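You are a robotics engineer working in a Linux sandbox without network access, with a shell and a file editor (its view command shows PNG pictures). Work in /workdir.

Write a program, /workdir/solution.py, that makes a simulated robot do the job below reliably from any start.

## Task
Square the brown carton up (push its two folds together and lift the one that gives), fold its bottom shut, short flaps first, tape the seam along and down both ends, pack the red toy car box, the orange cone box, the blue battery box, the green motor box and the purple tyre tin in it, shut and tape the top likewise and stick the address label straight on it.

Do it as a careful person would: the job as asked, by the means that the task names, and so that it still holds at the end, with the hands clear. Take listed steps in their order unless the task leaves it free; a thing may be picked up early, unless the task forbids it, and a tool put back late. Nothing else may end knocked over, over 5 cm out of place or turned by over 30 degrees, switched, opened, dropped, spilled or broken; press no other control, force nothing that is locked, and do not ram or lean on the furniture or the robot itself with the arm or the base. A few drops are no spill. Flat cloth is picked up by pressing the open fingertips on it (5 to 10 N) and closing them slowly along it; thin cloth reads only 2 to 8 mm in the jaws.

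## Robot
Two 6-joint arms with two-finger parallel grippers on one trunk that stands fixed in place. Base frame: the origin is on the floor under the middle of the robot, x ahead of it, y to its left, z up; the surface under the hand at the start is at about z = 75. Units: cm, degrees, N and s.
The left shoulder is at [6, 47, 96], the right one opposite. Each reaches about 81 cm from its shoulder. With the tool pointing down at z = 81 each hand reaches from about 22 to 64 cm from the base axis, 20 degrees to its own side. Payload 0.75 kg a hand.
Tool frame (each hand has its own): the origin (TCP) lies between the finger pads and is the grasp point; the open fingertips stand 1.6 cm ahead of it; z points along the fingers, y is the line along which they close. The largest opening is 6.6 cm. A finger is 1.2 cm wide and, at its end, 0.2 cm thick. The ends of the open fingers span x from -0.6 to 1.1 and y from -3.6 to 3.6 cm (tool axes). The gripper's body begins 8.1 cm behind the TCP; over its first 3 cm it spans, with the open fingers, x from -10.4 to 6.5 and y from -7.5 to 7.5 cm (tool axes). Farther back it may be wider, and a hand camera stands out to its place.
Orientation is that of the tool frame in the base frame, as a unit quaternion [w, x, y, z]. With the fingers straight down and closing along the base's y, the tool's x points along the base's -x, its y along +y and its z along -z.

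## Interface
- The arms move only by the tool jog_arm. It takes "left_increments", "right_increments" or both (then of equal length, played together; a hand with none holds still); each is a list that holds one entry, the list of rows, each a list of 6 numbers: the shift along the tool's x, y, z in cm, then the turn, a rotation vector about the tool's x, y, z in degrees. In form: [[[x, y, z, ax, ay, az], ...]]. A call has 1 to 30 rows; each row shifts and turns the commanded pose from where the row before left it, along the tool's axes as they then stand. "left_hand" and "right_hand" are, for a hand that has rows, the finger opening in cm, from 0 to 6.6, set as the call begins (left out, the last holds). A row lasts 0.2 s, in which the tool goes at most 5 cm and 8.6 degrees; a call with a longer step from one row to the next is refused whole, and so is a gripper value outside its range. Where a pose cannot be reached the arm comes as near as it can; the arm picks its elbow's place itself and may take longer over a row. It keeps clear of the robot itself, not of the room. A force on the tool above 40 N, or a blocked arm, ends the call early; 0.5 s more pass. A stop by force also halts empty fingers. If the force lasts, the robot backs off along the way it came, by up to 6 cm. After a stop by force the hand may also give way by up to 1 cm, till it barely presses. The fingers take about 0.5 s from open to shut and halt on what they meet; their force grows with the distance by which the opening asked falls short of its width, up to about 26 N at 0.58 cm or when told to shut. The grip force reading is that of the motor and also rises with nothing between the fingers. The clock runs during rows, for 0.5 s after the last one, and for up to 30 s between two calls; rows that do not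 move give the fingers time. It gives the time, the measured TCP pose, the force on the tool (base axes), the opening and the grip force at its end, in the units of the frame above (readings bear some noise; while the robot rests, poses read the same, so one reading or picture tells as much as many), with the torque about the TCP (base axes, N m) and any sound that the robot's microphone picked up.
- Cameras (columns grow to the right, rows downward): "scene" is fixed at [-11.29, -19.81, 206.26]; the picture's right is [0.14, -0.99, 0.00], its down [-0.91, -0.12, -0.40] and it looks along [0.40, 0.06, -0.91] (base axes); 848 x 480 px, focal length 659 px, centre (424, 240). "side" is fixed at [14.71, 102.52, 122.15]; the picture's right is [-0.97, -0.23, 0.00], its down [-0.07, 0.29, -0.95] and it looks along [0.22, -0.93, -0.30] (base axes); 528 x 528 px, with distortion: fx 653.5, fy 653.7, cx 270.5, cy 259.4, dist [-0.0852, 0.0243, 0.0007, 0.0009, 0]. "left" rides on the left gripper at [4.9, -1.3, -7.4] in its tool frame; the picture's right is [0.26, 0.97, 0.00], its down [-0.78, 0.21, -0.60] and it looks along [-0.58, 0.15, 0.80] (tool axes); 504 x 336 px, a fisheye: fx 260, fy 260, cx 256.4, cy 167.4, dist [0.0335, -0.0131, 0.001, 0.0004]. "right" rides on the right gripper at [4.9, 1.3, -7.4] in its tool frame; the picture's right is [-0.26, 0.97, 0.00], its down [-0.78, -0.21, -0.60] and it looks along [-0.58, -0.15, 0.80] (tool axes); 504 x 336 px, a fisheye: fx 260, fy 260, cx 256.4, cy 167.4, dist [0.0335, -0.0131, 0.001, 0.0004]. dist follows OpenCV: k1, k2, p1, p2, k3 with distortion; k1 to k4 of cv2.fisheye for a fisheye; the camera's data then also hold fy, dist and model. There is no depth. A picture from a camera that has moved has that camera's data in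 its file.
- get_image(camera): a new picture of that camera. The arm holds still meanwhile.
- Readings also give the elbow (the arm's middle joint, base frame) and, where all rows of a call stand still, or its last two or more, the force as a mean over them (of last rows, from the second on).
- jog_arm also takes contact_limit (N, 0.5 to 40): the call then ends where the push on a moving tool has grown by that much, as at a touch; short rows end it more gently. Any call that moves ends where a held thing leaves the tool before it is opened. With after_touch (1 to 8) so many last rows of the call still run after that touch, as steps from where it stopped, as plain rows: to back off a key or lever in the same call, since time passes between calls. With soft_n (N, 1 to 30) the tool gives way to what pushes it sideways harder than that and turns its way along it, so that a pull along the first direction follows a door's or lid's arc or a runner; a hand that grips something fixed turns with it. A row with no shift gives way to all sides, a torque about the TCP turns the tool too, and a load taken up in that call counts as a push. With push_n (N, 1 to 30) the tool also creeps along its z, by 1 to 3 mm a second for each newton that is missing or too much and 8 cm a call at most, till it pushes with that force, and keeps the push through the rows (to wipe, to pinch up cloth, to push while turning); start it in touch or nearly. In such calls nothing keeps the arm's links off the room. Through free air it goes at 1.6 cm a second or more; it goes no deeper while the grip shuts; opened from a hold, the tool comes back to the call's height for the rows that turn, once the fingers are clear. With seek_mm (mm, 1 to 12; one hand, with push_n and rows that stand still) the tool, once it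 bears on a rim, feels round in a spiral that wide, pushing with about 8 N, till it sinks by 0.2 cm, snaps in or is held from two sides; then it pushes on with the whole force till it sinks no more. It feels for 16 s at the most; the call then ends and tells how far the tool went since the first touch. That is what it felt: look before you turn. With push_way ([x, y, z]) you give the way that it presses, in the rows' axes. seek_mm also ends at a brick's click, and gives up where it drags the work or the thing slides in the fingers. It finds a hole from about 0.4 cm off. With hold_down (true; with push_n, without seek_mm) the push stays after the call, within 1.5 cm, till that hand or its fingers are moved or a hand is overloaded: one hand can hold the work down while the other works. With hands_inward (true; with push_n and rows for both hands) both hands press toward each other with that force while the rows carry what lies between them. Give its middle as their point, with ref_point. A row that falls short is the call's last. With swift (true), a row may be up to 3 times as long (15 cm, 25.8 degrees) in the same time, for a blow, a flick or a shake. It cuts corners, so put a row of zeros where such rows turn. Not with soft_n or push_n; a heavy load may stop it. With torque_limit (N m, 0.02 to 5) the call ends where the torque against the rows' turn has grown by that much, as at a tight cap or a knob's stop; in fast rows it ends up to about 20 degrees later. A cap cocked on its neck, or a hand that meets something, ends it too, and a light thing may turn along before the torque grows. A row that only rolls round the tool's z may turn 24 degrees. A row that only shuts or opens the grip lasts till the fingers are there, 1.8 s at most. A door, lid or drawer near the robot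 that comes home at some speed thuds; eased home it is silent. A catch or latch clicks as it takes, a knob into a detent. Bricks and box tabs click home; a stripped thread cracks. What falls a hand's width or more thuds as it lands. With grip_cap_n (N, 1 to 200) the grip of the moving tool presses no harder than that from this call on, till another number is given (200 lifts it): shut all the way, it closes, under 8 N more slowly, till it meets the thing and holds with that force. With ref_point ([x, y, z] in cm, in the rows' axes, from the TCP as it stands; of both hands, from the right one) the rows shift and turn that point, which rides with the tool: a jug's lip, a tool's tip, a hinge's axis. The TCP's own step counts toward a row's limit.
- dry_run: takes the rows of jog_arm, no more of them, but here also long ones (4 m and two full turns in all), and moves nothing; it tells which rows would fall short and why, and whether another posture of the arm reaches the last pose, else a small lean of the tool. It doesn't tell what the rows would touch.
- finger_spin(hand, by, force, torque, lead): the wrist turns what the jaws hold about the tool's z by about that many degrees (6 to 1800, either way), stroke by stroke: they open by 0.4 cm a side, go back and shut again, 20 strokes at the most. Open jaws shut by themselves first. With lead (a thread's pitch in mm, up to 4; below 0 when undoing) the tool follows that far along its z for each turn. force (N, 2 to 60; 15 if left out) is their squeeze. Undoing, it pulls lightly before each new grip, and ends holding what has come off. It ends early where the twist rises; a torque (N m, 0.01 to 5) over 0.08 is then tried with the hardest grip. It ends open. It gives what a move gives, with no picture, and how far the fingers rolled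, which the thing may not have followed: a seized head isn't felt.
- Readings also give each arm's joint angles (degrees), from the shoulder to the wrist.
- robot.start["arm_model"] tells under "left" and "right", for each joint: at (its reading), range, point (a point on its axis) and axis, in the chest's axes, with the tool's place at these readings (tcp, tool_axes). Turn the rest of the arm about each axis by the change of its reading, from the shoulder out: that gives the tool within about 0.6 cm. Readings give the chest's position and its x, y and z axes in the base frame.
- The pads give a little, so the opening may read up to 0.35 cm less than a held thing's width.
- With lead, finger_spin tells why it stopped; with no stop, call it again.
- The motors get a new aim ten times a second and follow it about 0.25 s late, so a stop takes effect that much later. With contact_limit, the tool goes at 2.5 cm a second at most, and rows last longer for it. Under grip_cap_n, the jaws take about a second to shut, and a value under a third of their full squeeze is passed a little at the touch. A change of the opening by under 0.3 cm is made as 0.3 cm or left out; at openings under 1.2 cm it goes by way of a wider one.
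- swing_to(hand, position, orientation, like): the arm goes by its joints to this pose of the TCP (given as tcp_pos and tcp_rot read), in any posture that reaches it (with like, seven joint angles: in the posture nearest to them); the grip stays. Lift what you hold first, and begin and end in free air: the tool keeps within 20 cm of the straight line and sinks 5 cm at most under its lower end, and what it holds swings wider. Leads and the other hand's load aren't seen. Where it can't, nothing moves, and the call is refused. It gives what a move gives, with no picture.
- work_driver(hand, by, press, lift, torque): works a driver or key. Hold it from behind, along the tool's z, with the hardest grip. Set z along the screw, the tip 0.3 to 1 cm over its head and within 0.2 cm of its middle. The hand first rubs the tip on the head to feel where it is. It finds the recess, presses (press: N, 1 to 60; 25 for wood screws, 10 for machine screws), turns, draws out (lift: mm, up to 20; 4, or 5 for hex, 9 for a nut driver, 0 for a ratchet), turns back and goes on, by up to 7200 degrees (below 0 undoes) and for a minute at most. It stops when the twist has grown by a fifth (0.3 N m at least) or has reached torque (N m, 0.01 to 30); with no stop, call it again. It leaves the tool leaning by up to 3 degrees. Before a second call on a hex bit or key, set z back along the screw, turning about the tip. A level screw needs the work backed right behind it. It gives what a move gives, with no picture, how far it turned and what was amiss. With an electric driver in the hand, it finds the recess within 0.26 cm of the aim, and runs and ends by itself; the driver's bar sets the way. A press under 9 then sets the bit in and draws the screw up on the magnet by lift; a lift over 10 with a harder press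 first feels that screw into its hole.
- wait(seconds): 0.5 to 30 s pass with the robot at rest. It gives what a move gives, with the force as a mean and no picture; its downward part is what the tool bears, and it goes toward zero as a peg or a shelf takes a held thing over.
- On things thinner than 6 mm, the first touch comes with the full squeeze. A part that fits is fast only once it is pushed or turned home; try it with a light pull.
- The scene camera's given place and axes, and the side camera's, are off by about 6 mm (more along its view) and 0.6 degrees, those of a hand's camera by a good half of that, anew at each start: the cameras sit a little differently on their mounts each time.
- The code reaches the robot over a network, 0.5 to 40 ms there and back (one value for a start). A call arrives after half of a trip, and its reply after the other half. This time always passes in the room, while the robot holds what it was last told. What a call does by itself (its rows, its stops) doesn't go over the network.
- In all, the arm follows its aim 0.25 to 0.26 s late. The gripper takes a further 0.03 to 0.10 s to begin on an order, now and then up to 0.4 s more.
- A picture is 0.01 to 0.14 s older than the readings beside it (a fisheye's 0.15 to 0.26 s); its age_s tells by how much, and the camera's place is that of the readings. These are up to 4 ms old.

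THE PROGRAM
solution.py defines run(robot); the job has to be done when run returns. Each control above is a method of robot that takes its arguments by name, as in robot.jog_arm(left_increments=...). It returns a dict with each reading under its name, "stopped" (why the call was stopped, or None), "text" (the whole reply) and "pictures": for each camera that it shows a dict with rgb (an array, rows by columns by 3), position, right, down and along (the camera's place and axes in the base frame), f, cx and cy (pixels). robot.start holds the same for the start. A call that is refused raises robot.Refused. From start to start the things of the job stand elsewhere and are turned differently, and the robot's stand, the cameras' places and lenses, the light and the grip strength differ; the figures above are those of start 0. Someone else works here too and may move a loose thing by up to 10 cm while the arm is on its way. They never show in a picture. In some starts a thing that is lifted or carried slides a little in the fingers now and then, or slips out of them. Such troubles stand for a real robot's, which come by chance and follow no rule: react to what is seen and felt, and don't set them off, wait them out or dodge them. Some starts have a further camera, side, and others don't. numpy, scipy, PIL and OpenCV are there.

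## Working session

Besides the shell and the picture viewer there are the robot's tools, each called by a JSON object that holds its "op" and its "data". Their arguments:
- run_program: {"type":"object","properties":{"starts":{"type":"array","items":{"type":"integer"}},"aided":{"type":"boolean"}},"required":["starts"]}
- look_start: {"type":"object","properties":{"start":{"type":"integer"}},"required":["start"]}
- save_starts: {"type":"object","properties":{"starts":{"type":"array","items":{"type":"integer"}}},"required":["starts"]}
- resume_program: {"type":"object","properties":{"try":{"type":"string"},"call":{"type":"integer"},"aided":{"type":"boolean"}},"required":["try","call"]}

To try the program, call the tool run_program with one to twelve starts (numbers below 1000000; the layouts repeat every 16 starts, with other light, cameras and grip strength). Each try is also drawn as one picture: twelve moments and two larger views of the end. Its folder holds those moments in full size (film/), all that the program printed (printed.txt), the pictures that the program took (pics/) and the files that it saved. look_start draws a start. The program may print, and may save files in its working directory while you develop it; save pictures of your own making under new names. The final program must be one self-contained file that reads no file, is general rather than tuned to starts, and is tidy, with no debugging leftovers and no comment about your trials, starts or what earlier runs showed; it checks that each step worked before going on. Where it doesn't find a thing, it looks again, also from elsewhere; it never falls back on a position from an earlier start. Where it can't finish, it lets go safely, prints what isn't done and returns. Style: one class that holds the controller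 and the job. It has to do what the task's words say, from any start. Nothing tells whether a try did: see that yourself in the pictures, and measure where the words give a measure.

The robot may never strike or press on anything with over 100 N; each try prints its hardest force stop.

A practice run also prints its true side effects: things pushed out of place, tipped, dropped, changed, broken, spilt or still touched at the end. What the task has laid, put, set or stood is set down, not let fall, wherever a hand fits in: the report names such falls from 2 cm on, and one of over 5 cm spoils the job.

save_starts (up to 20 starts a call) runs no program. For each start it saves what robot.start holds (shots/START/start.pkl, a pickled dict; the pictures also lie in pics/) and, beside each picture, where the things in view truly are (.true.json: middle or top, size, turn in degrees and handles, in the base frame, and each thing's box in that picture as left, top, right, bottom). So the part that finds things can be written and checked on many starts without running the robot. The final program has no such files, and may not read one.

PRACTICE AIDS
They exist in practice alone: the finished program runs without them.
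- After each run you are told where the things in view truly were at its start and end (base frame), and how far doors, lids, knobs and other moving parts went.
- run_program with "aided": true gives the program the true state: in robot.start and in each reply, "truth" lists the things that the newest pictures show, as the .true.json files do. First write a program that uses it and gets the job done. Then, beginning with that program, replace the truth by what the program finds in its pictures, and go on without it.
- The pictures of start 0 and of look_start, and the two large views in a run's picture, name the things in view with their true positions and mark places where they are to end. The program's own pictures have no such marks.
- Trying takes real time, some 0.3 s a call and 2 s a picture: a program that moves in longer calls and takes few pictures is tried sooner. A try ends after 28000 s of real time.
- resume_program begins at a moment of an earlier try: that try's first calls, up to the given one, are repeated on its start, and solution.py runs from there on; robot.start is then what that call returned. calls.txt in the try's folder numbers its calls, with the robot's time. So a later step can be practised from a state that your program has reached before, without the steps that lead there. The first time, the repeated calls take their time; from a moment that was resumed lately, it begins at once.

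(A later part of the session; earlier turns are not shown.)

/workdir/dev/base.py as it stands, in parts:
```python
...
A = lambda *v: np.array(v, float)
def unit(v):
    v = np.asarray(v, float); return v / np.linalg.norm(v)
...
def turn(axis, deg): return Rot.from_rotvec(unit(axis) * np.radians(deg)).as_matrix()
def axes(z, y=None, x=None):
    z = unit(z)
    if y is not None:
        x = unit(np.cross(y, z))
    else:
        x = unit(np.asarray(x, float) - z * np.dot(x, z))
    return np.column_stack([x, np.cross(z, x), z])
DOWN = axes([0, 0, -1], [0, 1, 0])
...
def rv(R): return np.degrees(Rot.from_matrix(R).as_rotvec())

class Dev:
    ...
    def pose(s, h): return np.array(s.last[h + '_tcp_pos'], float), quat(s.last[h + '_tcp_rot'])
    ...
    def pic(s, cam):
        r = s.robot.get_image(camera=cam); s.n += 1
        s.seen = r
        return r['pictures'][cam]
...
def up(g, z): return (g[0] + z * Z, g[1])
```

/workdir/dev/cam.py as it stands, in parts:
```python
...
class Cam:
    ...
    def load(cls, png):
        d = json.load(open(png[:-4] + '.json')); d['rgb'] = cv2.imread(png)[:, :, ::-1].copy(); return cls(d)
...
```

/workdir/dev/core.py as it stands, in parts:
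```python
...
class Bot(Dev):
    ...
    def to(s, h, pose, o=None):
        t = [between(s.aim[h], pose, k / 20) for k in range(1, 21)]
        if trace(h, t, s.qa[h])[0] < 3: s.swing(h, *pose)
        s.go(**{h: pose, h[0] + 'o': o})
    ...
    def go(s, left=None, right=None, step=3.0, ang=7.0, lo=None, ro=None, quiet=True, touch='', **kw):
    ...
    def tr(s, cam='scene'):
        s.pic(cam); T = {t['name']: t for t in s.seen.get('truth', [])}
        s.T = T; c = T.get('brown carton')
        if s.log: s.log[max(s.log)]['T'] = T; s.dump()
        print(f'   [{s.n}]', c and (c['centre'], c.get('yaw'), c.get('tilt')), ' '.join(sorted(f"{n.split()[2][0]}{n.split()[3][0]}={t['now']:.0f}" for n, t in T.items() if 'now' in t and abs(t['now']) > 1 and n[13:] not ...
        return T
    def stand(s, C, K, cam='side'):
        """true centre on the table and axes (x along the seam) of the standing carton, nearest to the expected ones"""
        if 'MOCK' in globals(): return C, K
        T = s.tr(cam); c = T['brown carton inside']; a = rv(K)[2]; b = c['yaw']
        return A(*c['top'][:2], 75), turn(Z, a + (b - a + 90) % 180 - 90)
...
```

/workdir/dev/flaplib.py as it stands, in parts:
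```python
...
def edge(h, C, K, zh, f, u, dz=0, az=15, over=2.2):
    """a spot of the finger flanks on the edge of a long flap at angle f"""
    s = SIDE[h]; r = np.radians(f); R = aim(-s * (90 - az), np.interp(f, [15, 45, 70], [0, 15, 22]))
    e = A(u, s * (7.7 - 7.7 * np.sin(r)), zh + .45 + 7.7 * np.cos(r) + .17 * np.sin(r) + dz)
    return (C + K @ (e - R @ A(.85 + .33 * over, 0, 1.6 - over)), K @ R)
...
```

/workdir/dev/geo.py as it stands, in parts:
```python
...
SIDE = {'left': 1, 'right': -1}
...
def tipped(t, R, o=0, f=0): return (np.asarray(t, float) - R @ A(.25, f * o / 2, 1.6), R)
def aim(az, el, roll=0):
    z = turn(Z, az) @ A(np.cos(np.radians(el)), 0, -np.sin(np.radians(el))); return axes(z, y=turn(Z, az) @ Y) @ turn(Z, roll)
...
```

{"op": "resume_program", "data": {"try": "043_start11", "call": 130, "aided": true}}

```text
start 11: the program crashed; ended at 208 s after 38 calls; force stops 0; side effects: none; picture: runs/049_start11/film.png
truly, at the start (base frame, cm): brown carton middle [41.1, -3.0, 75.2], turned -92.0 degrees; red toy car box middle [27.7, 29.3, 77.2], turned -90.0 degrees; brown carton inside top [36.6, -2.9, 82.8], turned -92.0 degrees; orange cone box middle [35.1, 29.7, 77.0], turned -90.0 degrees; blue battery box middle [42.0, 26.5, 77.2], turned -90.0 degrees; green motor box middle [36.1, 18.5, 76.9], turned -90.0 degrees; purple tyre tin middle [28.1, 18.1, 77.2], turned -90.0 degrees; address label middle [53.8, 17.8, 82.5], turned -86.0 degrees; grey order tray middle [34.5, 24.5, 75.6], turned -90.0 degrees; brown carton left bottom flap middle [32.7, 0.8, 75.8], turned to 0.0 degrees (shut 90.0, open 0.0); brown carton front bottom flap middle [32.2, -2.7, 75.2], turned to 0.0 degrees (shut 90.0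, open 0.0); brown carton left wall middle [41.2, 0.5, 75.8], turned to 2.0 degrees (shut 90.0, open 0.0); label feeder middle [56.4, 18.0, 78.7], turned -86.0 degrees; remote control middle [56.2, 44.0, 76.3], turned -86.0 degrees; brown carton back bottom flap middle [31.8, -17.7, 76.1], turned to 0.0 degrees (shut 90.0, open 0.0); brown carton left top flap middle [49.7, 0.2, 75.8], turned to 0.0 degrees (shut 90.0, open 0.0)
truly, at the end (base frame, cm): brown carton middle [39.6, -4.7, 87.6], turned -175.0 degrees; red toy car box middle [27.7, 29.3, 77.2], turned -90.0 degrees; brown carton inside top [40.3, -12.3, 92.1], turned -175.0 degrees; orange cone box middle [35.1, 29.8, 77.0], turned -90.0 degrees; blue battery box middle [42.0, 26.6, 77.2], turned -90.0 degrees; green motor box middle [36.1, 18.6, 76.9], turned -90.0 degrees; purple tyre tin middle [28.2, 18.1, 77.2], turned -90.0 degrees; address label middle [53.8, 17.8, 82.5], turned -86.0 degrees; brown carton back bottom flap middle [40.0, -17.3, 95.4], turned to 45.3 degrees (shut 90.0, open 0.0); brown carton front bottom flap middle [39.8, -6.9, 95.8], turned to 35.1 degrees (shut 90.0, open 0.0); brown carton back wall middle [40.3, -20.0, 87.6], turned to 92.6 degrees (shut 90.0, open 0.0); brown carton right bottom flap middle [32.6, -13.1, 92.4], turned to 88.6 degrees (shut 90.0, open 0.0); brown carton left bottom flap middle [47.3, -11.6, 92.4], turned to 88.4 degrees (shut 90.0, open 0.0); brown carton left wall middle [51.1, -11.4, 87.6], turned to 87.4 degrees (shut 90.0, open 0.0); brown carton right wall middle [28.8, -13.3, 87.6], turned to 87.4 degrees (shut 90.0, open 0.0); brown carton back top flap middle [40.2, -20.0, 78.8], turned to 1.1 degrees (shut 90.0, open 0.0)
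truly, parts that move: brown carton left bottom flap turns from 90 (shut) to 0 (open) degrees: 0 at the start, 0 to 106.5 on the way, 88.4 at the end; brown carton front bottom flap turns from 90 (shut) to 0 (open) degrees: 0 at the start, -1.3 to 80.8 on the way, 35.1 at the end; brown carton left wall turns from 90 (shut) to 0 (open) degrees: 2 at the start, 2 to 89.9 on the way, 87.4 at the end; brown carton back bottom flap turns from 90 (shut) to 0 (open) degrees: 0 at the start, -11.9 to 89.5 on the way, 45.3 at the end; brown carton left top flap turns from 90 (shut) to 0 (open) degrees: 0 at the start, 0 to 0 on the way, -0 at the end; brown carton back wall turns from 90 (shut) to 0 (open) degrees: 92.6 at the start, 90.1 to 92.6 on the way, 92.6 at the end; brown carton right bottom flap turns from 90 (shut) to 0 (open) degrees: 102.6 at the start, 83.4 to 102.6 on the way, 88.6 at the end; brown carton right wall turns from 90 (shut) to 0 (open) degrees: 87.3 at the start, 87.3 to 89.9 on the way, 87.4 at the end
 j=[ 47  39  83 140  41  34] 
   [142] ([40.7, -5.3, 87.6], 179.0, 90) bb=-2 bt=6 fb=15 lb=100 rb=93 rw=87 
#143 l p=[ 45.4  -9.  100.1] e=[0.6 0.4 2.3] r=[-3 -1  1] F=[-4  6 11] o=0.0 j=[ 48  40  80 138  38  35] 
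   [144] ([40.7, -5.4, 87.6], 179.0, 90) bb=-2 bt=6 fb=24 lb=100 rb=93 rw=87 
#145 l p=[ 45.6  -9.2 100.1] e=[0.7 0.3 4. ] r=[-4 -1  1] F=[1 2 9] o=0.0 j=[ 48  38  78 128  31  44] 
   [146] ([40.7, -5.4, 87.6], 179.0, 90) bb=-2 bt=6 fb=26 lb=100 rb=93 rw=87 
#147 l p=[44.5 -9.5 96.2] e=[-0.3 -0.7  2.8] r=[-3 -1  0] F=[-2 -5  7] o=0.0 j=[ 49  39  76 100  23  70] 
   [148] ([38.6, -2.8, 87.6], -174.0, 90) bb=-12 bt=-2 fb=71 lb=100 rb=90 rw=87 
   [151] ([38.1, -2.9, 87.6], -170.0, 90) bb=-1 fb=81 ft=3 lb=90 rb=89 
   [153] ([39.3, -4.0, 87.6], -174.0, 90) bb=-1 fb=42 lb=89 rb=83 rw=87 
#157 r p=[ 40.3 -16.5 102.3] e=[ 0.3 -0.3  1.6] r=[ 2 -1  0] F=[-6 -5 13] o=0.0 j=[ 21  12 128 120  70  34] 
   [158] ([39.2, -3.2, 87.6], -175.0, 90) bb=18 bt=-4 fb=36 lb=87 rb=84 rw=89 
#159 r p=[ 40.3 -14.6 101.1] e=[ 0.4 -0.2  1.3] r=[ 2 -1  0] F=[-3 -2 10] o=0.0 j=[ 24  14 126 123  69  32] 
   [160] ([39.1, -3.7, 87.6], -175.0, 90) bb=39 fb=35 lb=86 rb=86 rw=90 
#161 r p=[ 40.2 -13.5  99.5] e=[ 0.4 -0.1  1.1] r=[2 0 0] F=[-2 -1  8] o=0.0 j=[ 26  16 126 123  65  31] 
   [162] ([39.1, -4.0, 87.7], -175.0, 90) bb=55 bt=2 fb=35 lb=87 rb=87 rw=90 
#163 r p=[ 40.  -13.5  97.7] e=[0.2 0.2 1.1] r=[ 2 -1  0] F=[0 2 2] o=0.0 j=[ 26  14 126 118  59  34] 
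   [164] ([39.1, -5.1, 87.7], -175.0, 90) bb=69 bt=7 fb=35 lb=88 rb=88 rw=90 
#165 r p=[ 39.9 -13.8  94.8] e=[0.1 0.2 0.8] r=[1 0 0] F=[-3 -1  0] o=0.0 j=[ 27  13 124 107  48  44] 
   [166] ([39.6, -6.4, 87.6], -173.0, 90) bb=90 bt=2 fb=35 lb=90 rb=90 rw=87 
   [168] ([39.6, -4.7, 87.6], -175.0, 90) bb=45 bt=1 fb=35 ft=1 lb=88 rb=89 rw=87 
Traceback (most recent call last):
  File "solution.py", line 334, in run
    d.go(right=[R(.9, 3, 18), R(.3, 6, 10), R(2, 10, 10), R(12, 14, 10)], step=1); C, K = d.stand(C, K)
                                                                                          ~~~~~~~^^^^^^
  File "solution.py", line 282, in stand
    T = s.tr(cam); c = T['brown carton inside']; a = rv(K)[2]; b = c['yaw']
                       ~^^^^^^^^^^^^^^^^^^^^^^^
KeyError: 'brown carton inside'
```

```bash
cd /workdir; head -12 runs/049*/printed.txt | cut -c1-140; dev/m -r 049 4 400 side/3,5,6,7,8,10,13,15/100,60,428,388
```

```text
   [131] ([40.0, -3.5, 87.6], -178.0, 90) bb=-1 fb=-1 lb=106 rb=103 rw=87 
#132 r p=[ 41.8 -14.6  91.7] e=[0.2 0.2 0.5] r=[ 0 -1  0] F=[7 6 2] o=6.6 j=[ 42  18  96   1  49 130] 
   [133] ([40.0, -3.9, 88.0], -178.0, 91) bb=-2 fb=-1 lb=102 rb=94 rw=87 
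#139 l p=[ 45.2  -6.  100.6] e=[0.5 0.4 0.5] r=[-1  0  1] F=[-5  8  4] o=0.0 j=[ 46  36  87 138  42  34] 
   [140] ([40.4, -4.7, 87.6], -180.0, 90) bb=-2 bt=3 fb=8 lb=100 rb=94 rw=87 
#141 l p=[ 45.4  -7.8 100.5] e=[0.6 0.4 1.3] r=[-1  0  1] F=[-5  9  6] o=0.0 j=[ 47  39  83 140  41  34] 
   [142] ([40.7, -5.3, 87.6], 179.0, 90) bb=-2 bt=6 fb=15 lb=100 rb=93 rw=87 
#143 l p=[ 45.4  -9.  100.1] e=[0.6 0.4 2.3] r=[-3 -1  1] F=[-4  6 11] o=0.0 j=[ 48  40  80 138  38  35] 
   [144] ([40.7, -5.4, 87.6], 179.0, 90) bb=-2 bt=6 fb=24 lb=100 rb=93 rw=87 
#145 l p=[ 45.6  -9.2 100.1] e=[0.7 0.3 4. ] r=[-4 -1  1] F=[1 2 9] o=0.0 j=[ 48  38  78 128  31  44] 
   [146] ([40.7, -5.4, 87.6], 179.0, 90) bb=-2 bt=6 fb=26 lb=100 rb=93 rw=87 
#147 l p=[44.5 -9.5 96.2] e=[-0.3 -0.7  2.8] r=[-3 -1  0] F=[-2 -5  7] o=0.0 j=[ 49  39  76 100  23  70] 
/workdir/runs/049_start11 8 (800, 1600, 3)
```

View /workdir/v/a.png

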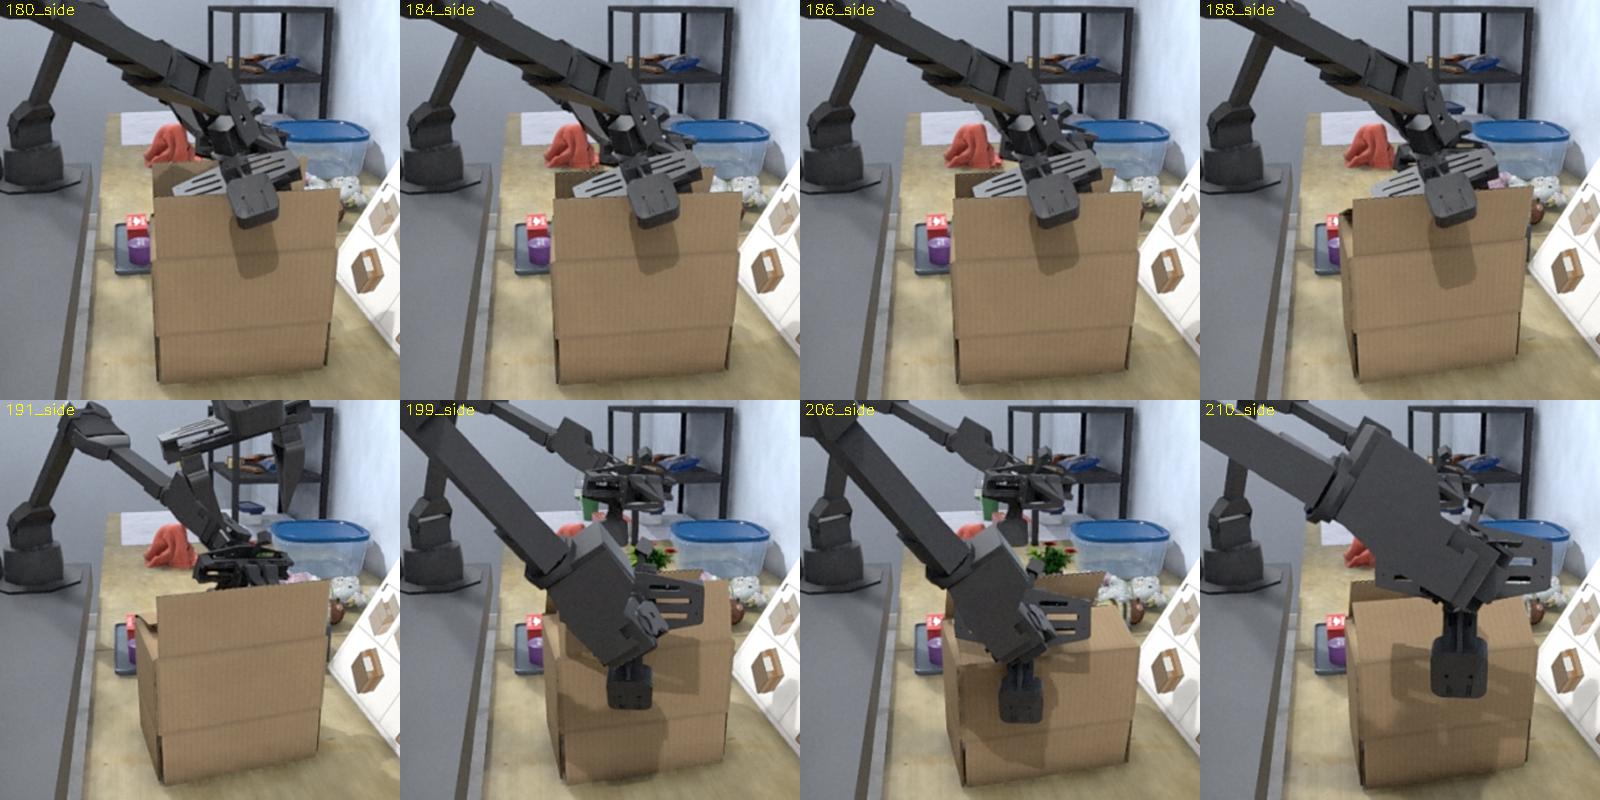

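```bash
cd /workdir
python3 - <<'E'
import re
s=open('/workdir/dev/core.py').read()
s=s.replace("T = s.tr(cam); c = T['brown carton inside']; a = rv(K)[2]; b = c['yaw']\n        return A(*c['top'][:2], 75), turn(Z, a + (b - a + 90) % 180 - 90)",
"T = s.tr(cam); c = T.get('brown carton') or s.tr('scene')['brown carton']; a = rv(K)[2]; b = c['yaw']; K = turn(Z, a + (b - a + 90) % 180 - 90)\n        return min((A(*c['centre'][:2], 75) + K @ A(k * .1, k * 7.67, 0) for k in (1, -1)), key=lambda p: np.linalg.norm(p - C)), K")
open('/workdir/dev/core.py','w').write(s)
E
cat >> dev/flaplib.py <<'E'
def arc(h, C, K, zh, f, u=0, dz=0, over=2.0, el=15, az=75):
    """a spot of the finger flanks on the edge of a long flap at angle f; small camera up"""
    s = SIDE[h]; r = np.radians(f); R = aim(-s * az, el, 180)
    e = A(u, s * (7.7 - 7.7 * np.sin(r)), zh + .45 + 7.7 * np.cos(r) + .17 * np.sin(r) + dz)
    return (C + K @ (e - R @ A(-.35 - .42 * over, 0, 1.6 - over)), K @ R)
def gun(P, K, psi, gam, L=27.0, da=0):
    """the hand that puts the roller's middle at P, the gun leaning by psi toward the robot"""
    G = K @ turn(Y, -psi); h, b, a = -G[:, 2], G[:, 0], -G[:, 1]; g = np.radians(gam)
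    return (P - L * h - da * a, axes(h * np.cos(g) - a * np.sin(g), y=b))
E
cat > dev/e32.py <<'E'
FROM='049'; CALL=168
def run(robot):
    d = Bot(robot); C, K = d.stand(A(40.3, -12.3, 75), turn(Z, 5)); zh = 17.35
    L = lambda f, dz: arc('left', C, K, zh, f, 0, dz, az=70)
    d.go(left=L(35, 3), right=up(d.aim['right'], 6)); d.go(left=L(35, 0), step=1)
    for ff in ((40, 45, 50, 55), (60, 65, 70), (75, 80, 85, 90)):
        d.go(left=[L(f, -np.interp(f, [35, 65], [.3, 2.2])) for f in ff], step=.7, touch='l', quiet=False); d.tr('side')
    d.go(left=[L(f, -np.interp(f, [45, 80], [0, 2])) for f in range(80, 44, -7)] + [L(45, 4)], step=1); C, K = d.stand(C, K)
    G = turn(Z, 8) @ DOWN; u = turn(Z, 8) @ X; p = A(32, -42.9, 78.4)
    d.to('right', (A(32, -42.9, 104), G), 5); d.go(right=(p + 5 * Z, G)); d.pic('right'); d.go(right=(p, G), step=1.5)
    d.go(right=[d.aim['right']] * 5, ro=0, touch='r', quiet=False)
    d.go(right=[(p + u * 25 * (1 - np.cos(r)) * .6 + Z * (25 * np.sin(r) + 1.3), G) for r in np.radians([20, 45, 60, 75])] + [(p + u * 11 + 33 * Z, G)], step=1.5); print(d.tr('side').get('red tape gun'))
    Q = lambda u, v, z, psi=0, gam=70: gun(C + K @ A(u, v, zh + .75 + z), K, psi, gam)
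    d.go(right=Q(6, -27, -7, 0, 0)); d.go(right=Q(6, -25, -6, 0, 84), ang=4); d.go(right=Q(6, -25, -6), ang=3, quiet=False); print(d.tr('side').get('red tape gun')); d.pic('right'); d.pic('scene')
    P = lambda v, z: tipped(C + K @ A(-3, v, zh + .45 + z), K @ aim(-70, 20, 180))
    d.go(left=P(-3.2, 8))
    for z in (2, -1, -3): d.go(left=P(-3.2, z), step=.6, touch='l', quiet=False); d.tr('side')
    d.pic('left'); d.tr('scene')
E
dev/b core turnlib flaplib e32; tail -2 runs/049*/calls.txt | cut -c1-100
```

```text
167 208.4 s jog_arm
168 208.4 s get_image
```

```bash
cd /workdir; dev/mock | tail
```

```text
None
None
mock ok
```

{"op": "resume_program", "data": {"try": "049_start11", "call": 168, "aided": true}}

```text
start 11: the program ran to its end; ended at 252 s after 33 calls; force stops 0; side effects: parcel back bottom is still touched; parcel gun is still touched; parcel front bottom is still touched; picture: runs/050_start11/film.png
truly, at the start (base frame, cm): brown carton middle [41.1, -3.0, 75.2], turned -92.0 degrees; red toy car box middle [27.7, 29.3, 77.2], turned -90.0 degrees; brown carton inside top [36.6, -2.9, 82.8], turned -92.0 degrees; orange cone box middle [35.1, 29.7, 77.0], turned -90.0 degrees; blue battery box middle [42.0, 26.5, 77.2], turned -90.0 degrees; green motor box middle [36.1, 18.5, 76.9], turned -90.0 degrees; purple tyre tin middle [28.1, 18.1, 77.2], turned -90.0 degrees; address label middle [53.8, 17.8, 82.5], turned -86.0 degrees; grey order tray middle [34.5, 24.5, 75.6], turned -90.0 degrees; brown carton left bottom flap middle [32.7, 0.8, 75.8], turned to 0.0 degrees (shut 90.0, open 0.0); brown carton front bottom flap middle [32.2, -2.7, 75.2], turned to 0.0 degrees (shut 90.0, open 0.0); brown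 carton left wall middle [41.2, 0.5, 75.8], turned to 2.0 degrees (shut 90.0, open 0.0); label feeder middle [56.4, 18.0, 78.7], turned -86.0 degrees; remote control middle [56.2, 44.0, 76.3], turned -86.0 degrees; brown carton back bottom flap middle [31.8, -17.7, 76.1], turned to 0.0 degrees (shut 90.0, open 0.0); brown carton left top flap middle [49.7, 0.2, 75.8], turned to 0.0 degrees (shut 90.0, open 0.0)
truly, at the end (base frame, cm): brown carton middle [39.9, -6.2, 87.6], turned -174.0 degrees; red toy car box middle [27.7, 29.3, 77.2], turned -90.0 degrees; brown carton inside top [40.6, -13.9, 92.0], turned -174.0 degrees; orange cone box middle [35.1, 29.8, 77.0], turned -90.0 degrees; blue battery box middle [42.0, 26.6, 77.2], turned -90.0 degrees; green motor box middle [36.1, 18.6, 76.9], turned -90.0 degrees; purple tyre tin middle [28.2, 18.1, 77.2], turned -90.0 degrees; address label middle [53.8, 17.8, 82.5], turned -86.0 degrees; brown carton front bottom flap middle [40.3, -10.1, 92.9], turned to 85.9 degrees (shut 90.0, open 0.0); brown carton back bottom flap middle [40.4, -17.8, 93.0], turned to 83.8 degrees (shut 90.0, open 0.0); brown carton right bottom flap middle [33.0, -14.8, 92.3], turned to 89.5 degrees (shut 90.0, open 0.0); brown carton left bottom flap middle [47.6, -13.0, 92.3], turned to 89.6 degrees (shut 90.0, open 0.0); brown carton back wall middle [40.8, -21.6, 87.5], turned to 92.6 degrees (shut 90.0, open 0.0); brown carton right wall middle [29.2, -15.0, 87.6], turned to 87.4 degrees (shut 90.0, open 0.0); red tape gun middle [50.0, -32.4, 102.8], turned 89.0 degrees; brown carton left wall middle [51.4, -12.8, 87.6], turned to 87.4 degrees (shut 90.0, open 0.0)
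truly, parts that move: brown carton left bottom flap turns from 90 (shut) to 0 (open) degrees: 0 at the start, 0 to 106.5 on the way, 89.6 at the end; brown carton front bottom flap turns from 90 (shut) to 0 (open) degrees: 0 at the start, -1.3 to 85.9 on the way, 85.9 at the end; brown carton left wall turns from 90 (shut) to 0 (open) degrees: 2 at the start, 2 to 89.9 on the way, 87.4 at the end; brown carton back bottom flap turns from 90 (shut) to 0 (open) degrees: 0 at the start, -11.9 to 89.5 on the way, 83.8 at the end; brown carton left top flap turns from 90 (shut) to 0 (open) degrees: 0 at the start, 0 to 0 on the way, -0 at the end; brown carton back wall turns from 90 (shut) to 0 (open) degrees: 92.6 at the start, 90.1 to 92.6 on the way, 92.6 at the end; brown carton right bottom flap turns from 90 (shut) to 0 (open) degrees: 102.6 at the start, 83.4 to 102.6 on the way, 89.5 at the end; brown carton right wall turns from 90 (shut) to 0 (open) degrees: 87.3 at the start, 87.3 to 89.9 on the way, 87.4 at the end
   [169] ([39.6, -4.7, 87.6], -175.0, 90) bb=45 bt=1 fb=35 lb=88 rb=89 rw=87 
#172 l p=[ 40.3 -11.9  97.7] e=[-0.1 -0.3  0.9] r=[-1  0  0] F=[-2  4  4] o=0.0 j=[ 58  36  82 152  16  26] 
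   [173] ([39.6, -4.5, 87.6], -175.0, 90) bb=45 fb=58 ft=2 lb=89 rb=89 rw=87 
#174 l p=[ 40.3 -12.8  95.4] e=[-0.1 -0.3  1. ] r=[-1  0  0] F=[-4  6  5] o=0.0 j=[ 58  40  80 156  17  22] 
   [175] ([39.6, -4.4, 87.6], -175.0, 90) bb=45 fb=77 lb=89 rb=89 rw=87 
#176 l p=[ 40.3 -13.7  94.8] e=[-0.1 -0.7  3. ] r=[-2 -2  0] F=[-6  7 13] o=0.0 j=[ 59  42  79 161  20  16] 
   [177] ([39.7, -5.0, 87.6], -175.0, 90) bb=45 bt=5 fb=84 lb=90 rb=89 rw=87 
   [179] ([39.6, -4.4, 87.6], -175.0, 90) bb=45 fb=46 ft=2 lb=89 rb=89 rw=87 
#184 r p=[ 32.1 -42.9  78.4] e=[ 0.1 -0.  -0. ] r=[ 0  0 -1] F=[ 2 -2  7] o=2.2 j=[  9  11 140   0  29   2] 
   [186] ([39.6, -4.4, 87.6], -175.0, 90) bb=45 fb=46 lb=89 rb=89 rw=87 
{'name': 'red tape gun', 'centre': [46.9, -39.6, 100.0], 'size': [30.7, 12.5, 5.8], 'yaw': 3.0, 'tilt': 67, 'foot_top_z': [84.5, 115.5], 'handles': [[43.5, -41.5, 108.7]]}
#189 r p=[ 48.5 -36.5 113.9] e=[ 0.1 -0.1 -0.2] r=[0 0 0] F=[ 1  0 -9] o=2.2 j=[-11  18  76  69 103  81] 
   [190] ([39.6, -4.4, 87.6], -175.0, 90) bb=45 fb=46 lb=89 rb=89 rw=87 
{'name': 'red tape gun', 'centre': [50.0, -32.4, 102.5], 'size': [30.7, 12.5, 5.8], 'yaw': 91.0, 'tilt': 106, 'foot_top_z': [86.9, 118.1], 'handles': [[48.2, -35.0, 111.5]]}
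#194 l p=[ 36.7 -14.   96.9] e=[-0.1  0.   1.8] r=[-1 -1  0] F=[-1  1 10] o=0.0 j=[ 62  36  80 160   8  19] 
   [195] ([39.8, -5.4, 87.6], -174.0, 90) bb=65 bt=7 fb=66 lb=89 rb=89 rw=87 
#196 l p=[ 36.7 -14.2  94.2] e=[-0.1 -0.1  2.1] r=[-1 -1  0] F=[-1 -3 11] o=0.0 j=[ 62  39  81 166  12  13] 
   [197] ([39.8, -6.0, 87.6], -174.0, 90) bb=85 bt=9 fb=85 lb=90 rb=90 rw=87 
#198 l p=[ 36.6 -14.5  94.3] e=[-0.1 -0.4  4.2] r=[-3 -2 -1] F=[-3  3 20] o=0.0 j=[ 63  40  81 169  15  10] 
   [199] ([39.9, -6.2, 87.6], -174.0, 90) bb=84 bt=11 fb=86 lb=90 rb=90 rw=87 
   [201] ([39.9, -6.2, 87.6], -174.0, 90) bb=84 fb=86 lb=90 rb=90 rw=87
```

```bash
cd /workdir; dev/m -r 050 3 520 side/5,6,-1 right/-1 left/-1 scene/-1/250,60,730,380
```

```text
/workdir/runs/050_start11 6 (867, 1560, 3)
```

View /workdir/v/a.png

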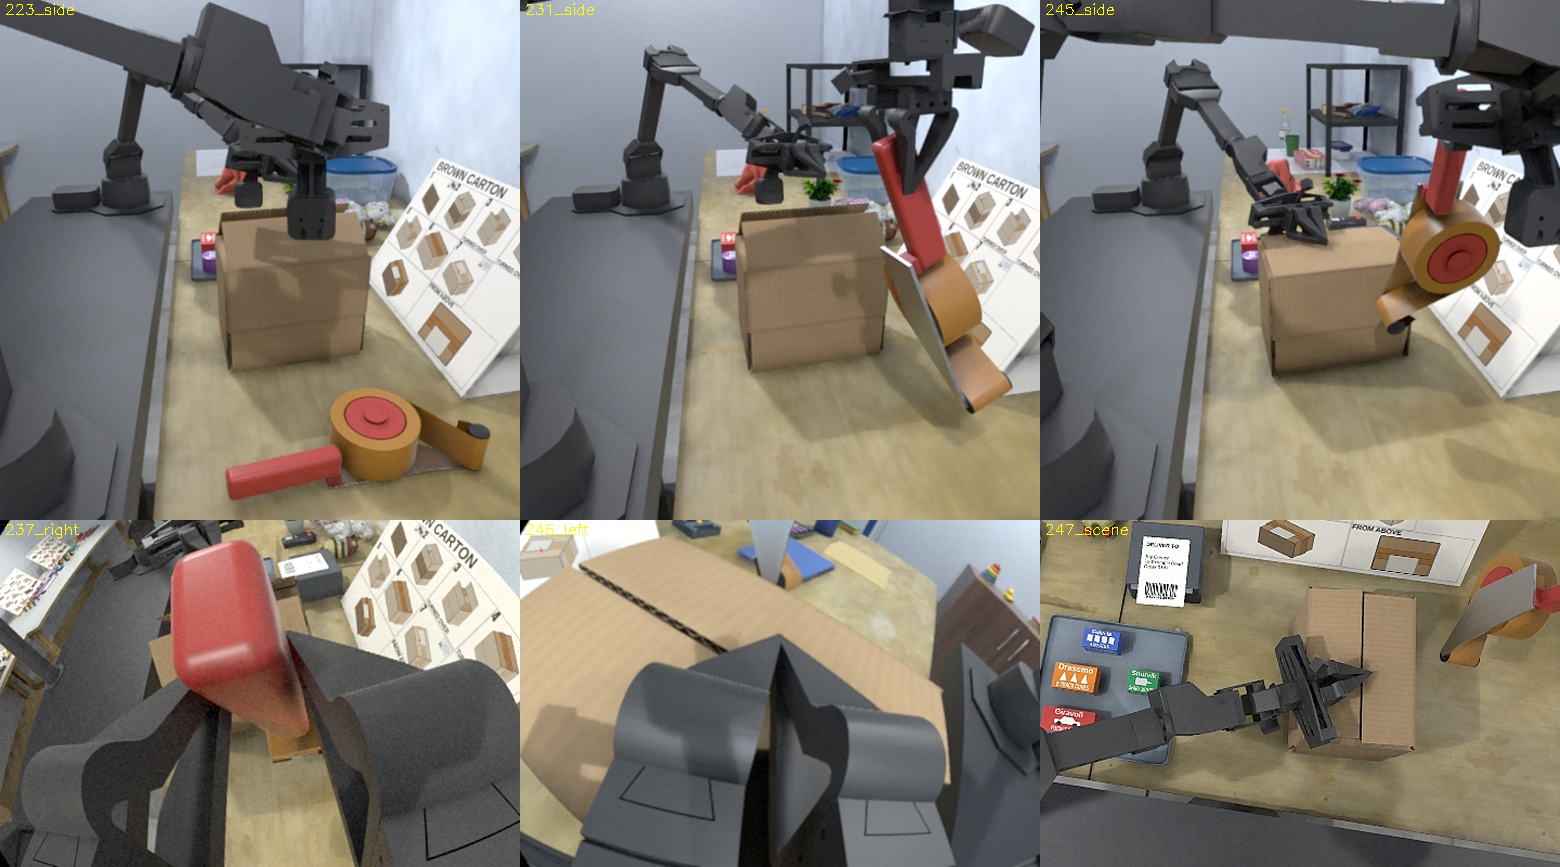

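```bash
cd /workdir; python3 - <<'E'
import json,glob
for s in (11,0,3):
  for f in sorted(glob.glob(f'shots/{s}/pics/*.true.json')):
    for t in json.load(open(f))['things']:
        if 'gun' in t['name']: print(s,{k:v for k,v in t.items() if k!='box'}); break
    else: continue
    break
E
cat > dev/e33.py <<'E'
FROM='050'; CALL=201
def grip(d):
    """roller's middle and gun axes (h, b, a) in the tool frame, from the truth"""
    p, R = d.pose('right')
    if 'MOCK' in globals(): g = np.radians(54); h = A(-np.sin(g), 0, np.cos(g)); return 27 * h, np.column_stack([h, Y, np.cross(h, Y)])
    t = d.tr('side')['red tape gun']; c = A(*t['centre']); b = R[:, 1]; w = c - A(*t['handles'][0]); h = unit(w - b * (w @ b))
    P = c + 14.2 * h - 2.15 * b; print('   roller', P.round(1), 'h', h, t['tilt'], t['yaw'], 'w.b', round(w @ b, 1))
    return R.T @ (P - p), R.T @ np.column_stack([h, b, np.cross(h, b)])
def run(robot):
    d = Bot(robot); C, K = d.stand(A(40.6, -13.9, 75), turn(Z, 6)); zh = 17.35
    P = lambda v, z, u=-3: tipped(C + K @ A(u, v, zh + .45 + z), K @ aim(-70, 28, 180))
    d.go(left=P(-2.4, -1.8), step=.5, ang=2, touch='l', quiet=False)
    off, G = grip(d)
    def Q(u, z, psi=0, v=0):
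        W = K @ turn(Y, -psi); R = np.column_stack([-W[:, 2], W[:, 0], -W[:, 1]]) @ G.T
        return (C + K @ A(u, v, zh + .75 + z) - R @ off, R)
    def say():
        T = d.tr('side'); print('     ', [{k: v for k, v in t.items() if k != 'box'} for n, t in T.items() if 'tape' in n and 'gun' not in n])
    d.go(right=Q(16, -5.5, 0, -15), ang=3); off, G = grip(d); d.go(right=Q(16, -5.5), step=2, quiet=False); off, G = grip(d); d.pic('scene')
    d.go(right=Q(10, -5.5), step=.5, touch='r', quiet=False); grip(d)
    d.go(right=Q(10, -2), step=.5, touch='r', quiet=False); grip(d); d.pic('scene')
    d.go(right=[Q(10.3, -.5), Q(10.3, 1), Q(9.5, 0), Q(8, -.7)], step=.5, touch='r', quiet=False); grip(d)
    d.go(right=Q(5, -.7), step=.5, touch='r', quiet=False); grip(d); d.pic('scene'); d.pic('left'); print(list(d.T))
E
dev/b core turnlib flaplib e33; dev/mock | tail
```

```text
   LIMIT left -21 [ 63.  43.  72. 196.  -3. -17.]
```

```bash
cd /workdir; sed -i 's/aim(-70, 28, 180)/aim(-80, 27, 180)/' dev/e33.py; dev/b core turnlib flaplib e33; dev/mock | tail -4
```

```text
   LIMIT right -99 [  2.  41.  28.  59. 105. 106.]
```

```bash
cd /workdir; python3 - <<'E'
s=open('dev/e33.py').read()
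s=s.replace("np.radians(54)","np.radians(78)")
s=s.replace("    off, G = grip(d)\n    def Q","    d.go(right=gun(C + K @ A(6, -22, 13), K, 0, 108), ang=4, quiet=False); d.go(right=gun(C + K @ A(6, -22, 13), K, 0, 80), ang=4); off, G = grip(d)\n    def Q")
open('dev/e33.py','w').write(s)
E
dev/b core turnlib flaplib e33; dev/mock | tail -4
```

```text
['brown carton', 'red toy car box', 'brown carton inside', 'orange cone box', 'blue battery box', 'green motor box', 'purple tyre tin', 'address label', 'brown carton front bottom flap', 'brown carton back bottom flap', 'brown carton right bottom flap', 'brown carton left bottom flap', 'brown carton back wall', 'brown carton right wall', 'red tape gun', 'brown carton left wall']
mock ok
```

{"op": "resume_program", "data": {"try": "050_start11", "call": 201, "aided": true}}

```text
start 11: the program ran to its end; ended at 273 s after 21 calls; force stops 0; side effects: parcel back bottom is still touched; parcel gun is still touched; parcel front bottom is still touched; picture: runs/051_start11/film.png
truly, at the start (base frame, cm): brown carton middle [41.1, -3.0, 75.2], turned -92.0 degrees; red toy car box middle [27.7, 29.3, 77.2], turned -90.0 degrees; brown carton inside top [36.6, -2.9, 82.8], turned -92.0 degrees; orange cone box middle [35.1, 29.7, 77.0], turned -90.0 degrees; blue battery box middle [42.0, 26.5, 77.2], turned -90.0 degrees; green motor box middle [36.1, 18.5, 76.9], turned -90.0 degrees; purple tyre tin middle [28.1, 18.1, 77.2], turned -90.0 degrees; address label middle [53.8, 17.8, 82.5], turned -86.0 degrees; grey order tray middle [34.5, 24.5, 75.6], turned -90.0 degrees; brown carton left bottom flap middle [32.7, 0.8, 75.8], turned to 0.0 degrees (shut 90.0, open 0.0);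 brown carton front bottom flap middle [32.2, -2.7, 75.2], turned to 0.0 degrees (shut 90.0, open 0.0); brown carton left wall middle [41.2, 0.5, 75.8], turned to 2.0 degrees (shut 90.0, open 0.0); label feeder middle [56.4, 18.0, 78.7], turned -86.0 degrees; remote control middle [56.2, 44.0, 76.3], turned -86.0 degrees; brown carton back bottom flap middle [31.8, -17.7, 76.1], turned to 0.0 degrees (shut 90.0, open 0.0); brown carton left top flap middle [49.7, 0.2, 75.8], turned to 0.0 degrees (shut 90.0, open 0.0)
truly, at the end (base frame, cm): brown carton middle [39.9, -5.8, 87.6], turned -174.0 degrees; red toy car box middle [27.7, 29.3, 77.2], turned -90.0 degrees; brown carton inside top [40.6, -13.4, 92.1], turned -174.0 degrees; orange cone box middle [35.1, 29.8, 77.0], turned -90.0 degrees; blue battery box middle [42.0, 26.6, 77.2], turned -90.0 degrees; green motor box middle [36.1, 18.6, 76.9], turned -90.0 degrees; purple tyre tin middle [28.2, 18.1, 77.2], turned -90.0 degrees; address label middle [53.8, 17.8, 82.5], turned -86.0 degrees; brown carton back bottom flap middle [40.3, -17.3, 92.7], turned to 90.1 degrees (shut 90.0, open 0.0); brown carton front bottom flap middle [40.2, -9.6, 92.8], turned to 88.5 degrees (shut 90.0, open 0.0); brown carton right bottom flap middle [33.0, -14.4, 92.3], turned to 89.8 degrees (shut 90.0, open 0.0); brown carton back wall middle [40.7, -21.1, 87.6], turned to 92.6 degrees (shut 90.0, open 0.0); brown carton left bottom flap middle [47.6, -12.6, 92.3], turned to 89.8 degrees (shut 90.0, open 0.0); brown carton right wall middle [29.2, -14.6, 87.6], turned to 87.4 degrees (shut 90.0, open 0.0); red tape gun middle [52.0, -13.2, 108.1], turned 8.0 degrees; brown carton left wall middle [51.4, -12.4, 87.6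], turned to 87.4 degrees (shut 90.0, open 0.0)
truly, parts that move: brown carton left bottom flap turns from 90 (shut) to 0 (open) degrees: 0 at the start, 0 to 89.8 on the way, 89.8 at the end; brown carton front bottom flap turns from 90 (shut) to 0 (open) degrees: 0 at the start, 0 to 88.5 on the way, 88.5 at the end; brown carton left wall turns from 90 (shut) to 0 (open) degrees: 2 at the start, 2 to 87.4 on the way, 87.4 at the end; brown carton back bottom flap turns from 90 (shut) to 0 (open) degrees: 0 at the start, 0 to 90.1 on the way, 90.1 at the end; brown carton left top flap turns from 90 (shut) to 0 (open) degrees: 0 at the start, 0 to 0 on the way, 0 at the end; brown carton back wall turns from 90 (shut) to 0 (open) degrees: 92.6 at the start, 92.6 to 92.6 on the way, 92.6 at the end; brown carton right bottom flap turns from 90 (shut) to 0 (open) degrees: 88.6 at the start, 88.6 to 89.8 on the way, 89.8 at the end; brown carton right wall turns from 90 (shut) to 0 (open) degrees: 87.4 at the start, 87.4 to 87.4 on the way, 87.4 at the end
   [202] ([39.9, -6.2, 87.6], -174.0, 90) bb=84 fb=86 lb=90 rb=90 rw=87 
#203 l p=[ 37.4 -15.3  94.2] e=[-0.1 -0.2  2.7] r=[-2  0  0] F=[-5  6 11] o=0.0 j=[60 42 71 78 14 97] 
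#204 r p=[ 48.8 -35.1 115.2] e=[-0.1  0.   0.2] r=[ 0 -1  0] F=[ 2  0 -1] o=2.2 j=[ -9  24  89 101 110  71] 
   [206] ([39.9, -5.8, 87.6], -174.0, 90) bb=90 fb=88 lb=90 rb=90 rw=87 
   roller [ 48.2 -35.7  88.9] h [-0.01 -0.07 -1.  ] 87 -95.0 w.b 1.8
   [208] ([39.9, -5.8, 87.6], -174.0, 90) bb=90 fb=88 lb=90 rb=90 rw=87 
   roller [ 58.  -26.7  88.1] h [ 0.01  0.01 -1.  ] 91 38.0 w.b 1.7
#209 r p=[ 57.2 -13.6 113.4] e=[ 0.1 -0.1  0.2] r=[0 0 0] F=[-16  -4  -9] o=2.2 j=[14 44 42 83 82 94] 
   [210] ([39.9, -5.8, 87.6], -174.0, 90) bb=90 fb=88 lb=90 rb=90 rw=87 
   roller [ 56.7 -12.2  87.8] h [ 0.01  0.   -1.  ] 90 18.0 w.b 1.9
#212 r p=[ 51.8 -14.6 112.9] e=[ 0.6 -0.4 -0.3] r=[ 0 -2  0] F=[17  3 -4] o=2.3 j=[15 29 70 85 80 80] 
   [213] ([39.9, -5.8, 87.6], -174.0, 90) bb=90 fb=88 lb=90 rb=90 rw=87 
   roller [ 53.6 -13.4  87.5] h [ 0.04 -0.01 -1.  ] 90 4.0 w.b 3.1
#214 r p=[ 51.8 -14.5 116.2] e=[ 0.6 -0.4 -0.5] r=[ 0 -2  0] F=[ 2  1 -9] o=2.3 j=[15 28 64 84 80 87] 
   [215] ([39.9, -5.8, 87.6], -174.0, 90) bb=90 fb=88 lb=90 rb=90 rw=87 
   roller [ 53.6 -13.3  90.8] h [ 0.04 -0.01 -1.  ] 90 5.0 w.b 3.2
#217 r p=[ 49.6 -14.8 118.9] e=[ 0.4 -0.4  0.9] r=[ 1 -3  0] F=[15  4  3] o=2.4 j=[15 23 68 84 80 86] 
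   [218] ([39.9, -5.8, 87.6], -174.0, 90) bb=90 fb=88 lb=90 rb=90 rw=87 
   roller [ 52.4 -12.9  93.8] h [ 0.06  0.02 -1.  ] 91 8.0 w.b 3.5
#219 r p=[ 46.8 -15.2 118.6] e=[ 0.5 -0.5  0.6] r=[ 1 -4  0] F=[14  3  1] o=2.6 j=[16 17 78 85 79 82] 
   [220] ([39.9, -5.8, 87.6], -174.0, 90) bb=90 fb=88 lb=90 rb=90 rw=87 
   roller [ 50.8 -13.1  93.8] h [ 0.07  0.02 -1.  ] 91 8.0 w.b 4.4
['brown carton', 'red toy car box', 'brown carton inside', 'orange cone box', 'blue battery box', 'green motor box', 'purple tyre tin', 'address label', 'brown carton back bottom flap', 'brown carton front bottom flap', 'brown carton right bottom flap', 'brown carton back wall', 'brown carton left bottom flap', 'brown carton right wall', 'red tape gun', 'brown carton left wall']
```

```bash
cd /workdir; dev/m -r 051 3 520 side/-4,-3,-2,-1/200,20,500,320 left/-1 scene/-1/380,100,680,340
```

```text
/workdir/runs/051_start11 6 (1040, 1560, 3)
```

View /workdir/v/a.png

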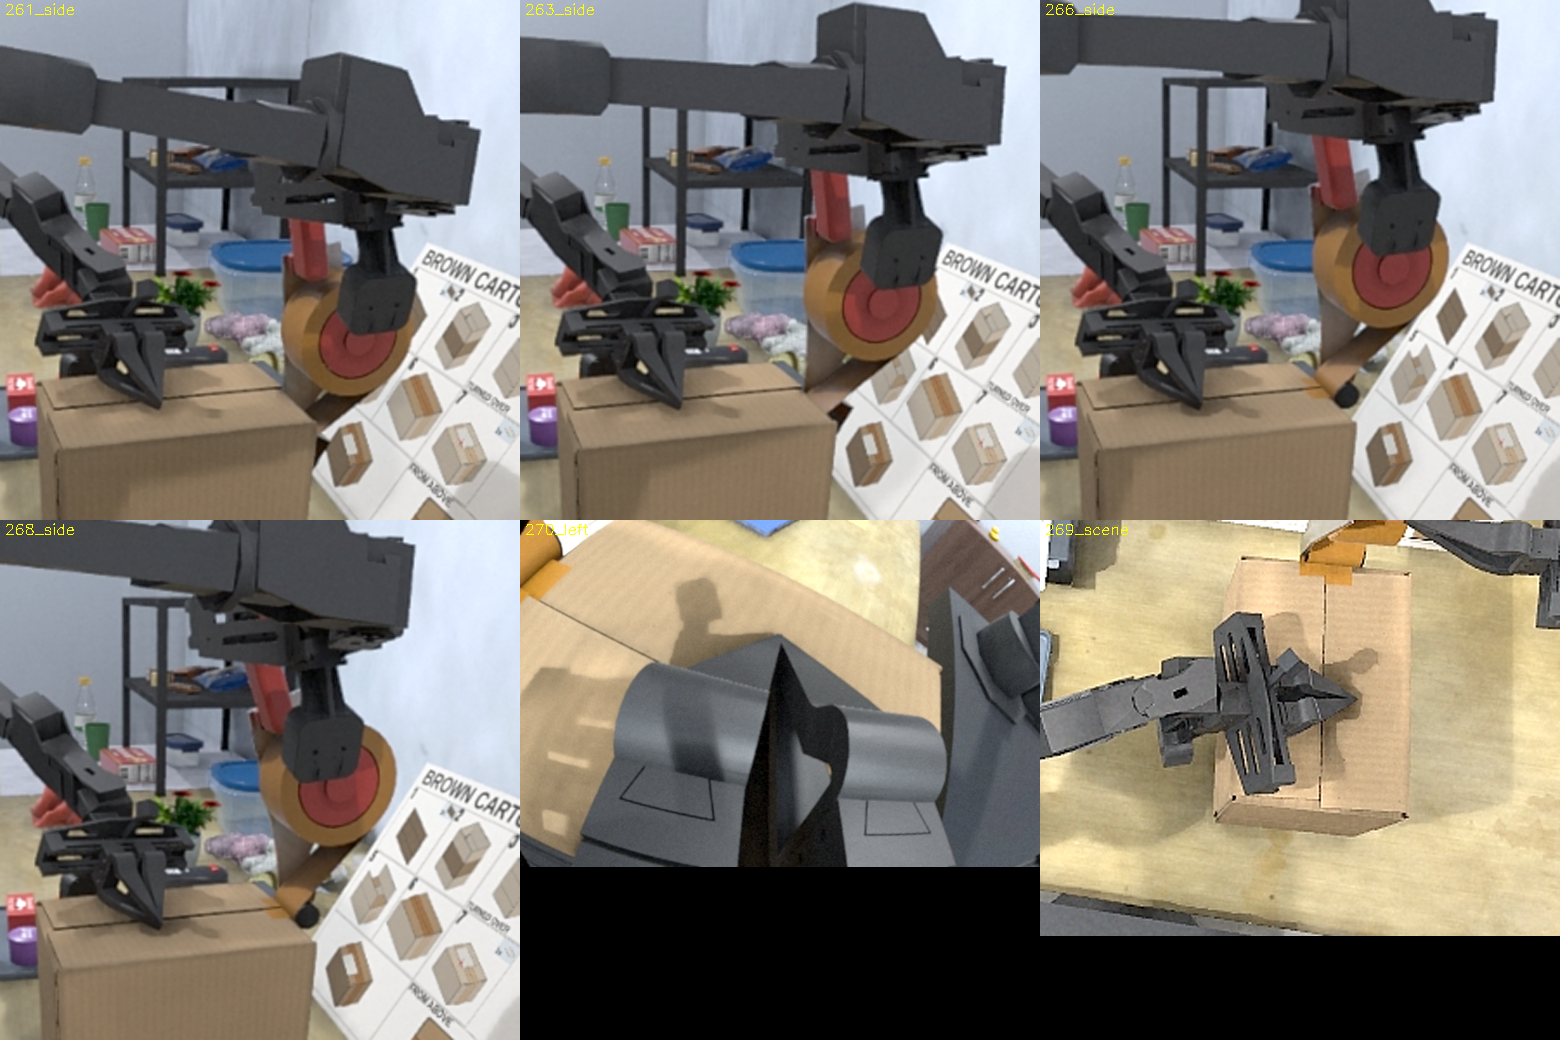

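```bash
cd /workdir; python3 - <<'E'
import pickle,glob,numpy as np
np.set_printoptions(precision=2,suppress=True)
L=pickle.load(open(glob.glob('runs/051*/cmd.pkl')[0],'rb'))
for t in sorted(L):
    T=L[t].get('T')
    if T and 'red tape gun' in T and t>225:
        g=T['red tape gun'];r=L[t]['read'];print(L[t]['n'],g['centre'],g['handles'],g['yaw'],g['tilt'],g['foot_top_z'],'tcp',r['right_tcp_pos'],r['right_opening'],r['right_torque'])
L=pickle.load(open(glob.glob('runs/050*/cmd.pkl')[0],'rb'))
import json
for f in glob.glob('shots/*/pics/*.true.json'):
    for t in json.load(open(f))['things']:
        if 'tape' in t['name']: print(f,{k:v for k,v in t.items() if k!='box'})
E
grep -i -o "tape gun[^;]*" runs/*/printed.txt | head -3; dev/m -r 051 2 800 side/-1/330,100,490,280 left/-1/0,0,160,120
```

```text
185 [46.9, -39.6, 100.0] [[43.5, -41.5, 108.7]] 3.0 67 [84.5, 115.5] tcp [42.75, -41.56, 110.89] 2.16 [-0.07, 0.11, -0.01]
189 [50.0, -32.4, 102.5] [[48.2, -35.0, 111.5]] 91.0 106 [86.9, 118.1] tcp [48.47, -36.52, 113.89] 2.16 [-0.07, 0.07, 0.13]
194 [50.0, -32.4, 102.7] [[48.2, -35.0, 111.7]] 89.0 106 [87.0, 118.3] tcp [48.45, -36.51, 114.05] 2.16 [-0.1, 0.08, 0.1]
196 [50.0, -32.4, 102.7] [[48.2, -35.0, 111.7]] 89.0 105 [87.0, 118.4] tcp [48.44, -36.5, 114.1] 2.16 [-0.12, 0.06, 0.1]
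198 [50.0, -32.4, 102.8] [[48.2, -34.9, 111.8]] 89.0 105 [87.1, 118.5] tcp [48.44, -36.48, 114.12] 2.16 [-0.11, 0.11, 0.08]
205 [50.5, -34.4, 103.0] [[48.8, -33.9, 112.4]] -95.0 87 [87.5, 118.6] tcp [49.13, -35.13, 114.61] 2.16 [0.09, 0.07, 0.15]
207 [60.0, -26.6, 102.3] [[58.2, -26.9, 111.6]] 38.0 91 [86.8, 117.8] tcp [58.42, -28.33, 113.69] 2.16 [-0.12, 0.1, 0.17]
209 [58.8, -12.0, 102.0] [[56.9, -12.2, 111.3]] 18.0 90 [86.5, 117.5] tcp [57.24, -13.61, 113.4] 2.16 [0.02, 0.12, 0.13]
212 [55.1, -13.0, 101.8] [[51.6, -13.2, 110.6]] 4.0 90 [85.5, 118.0] tcp [51.77, -14.59, 112.92] 2.31 [0.03, -0.76, 0.08]
214 [55.2, -12.9, 105.1] [[51.7, -13.1, 114.0]] 5.0 90 [88.9, 121.4] tcp [51.81, -14.53, 116.2] 2.31 [0.13, -0.7, -0.22]
217 [53.7, -12.9, 108.1] [[49.7, -13.4, 116.7]] 8.0 91 [91.6, 124.6] tcp [49.57, -14.8, 118.94] 2.4 [0.06, -0.85, 0.08]
219 [52.0, -13.2, 108.1] [[47.1, -13.8, 116.2]] 8.0 91 [91.5, 124.8] tcp [46.77, -15.17, 118.57] 2.58 [0.17, -1.05, 0.05]
runs/013_start11/printed.txt:tape gun', 'centre': [42.6, -9.9, 98.2], 'size': [30.7, 12.5, 5.8], 'yaw': 95.0, 'tilt': 91, 'foot_top_z': [81.7, 114.7], 'handles': [[42.8, -14.0, 106.8]]}
runs/013_start11/printed.txt:tape gun', 'centre': [42.9, -9.5, 92.4], 'size': [30.7, 12.5, 5.8], 'yaw': 93.0, 'tilt': 91, 'foot_top_z': [75.9, 108.9], 'handles': [[43.1, -13.7, 101.0]]}
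runs/013_start11/printed.txt:tape gun', 'centre': [42.9, -14.7, 92.4], 'size': [30.7, 12.5, 5.8], 'yaw': 91.0, 'tilt': 90, 'foot_top_z': [75.9, 109.0], 'handles': [[43.0, -19.3, 100.8]]}
/workdir/runs/051_start11 2 (900, 1600, 3)
```

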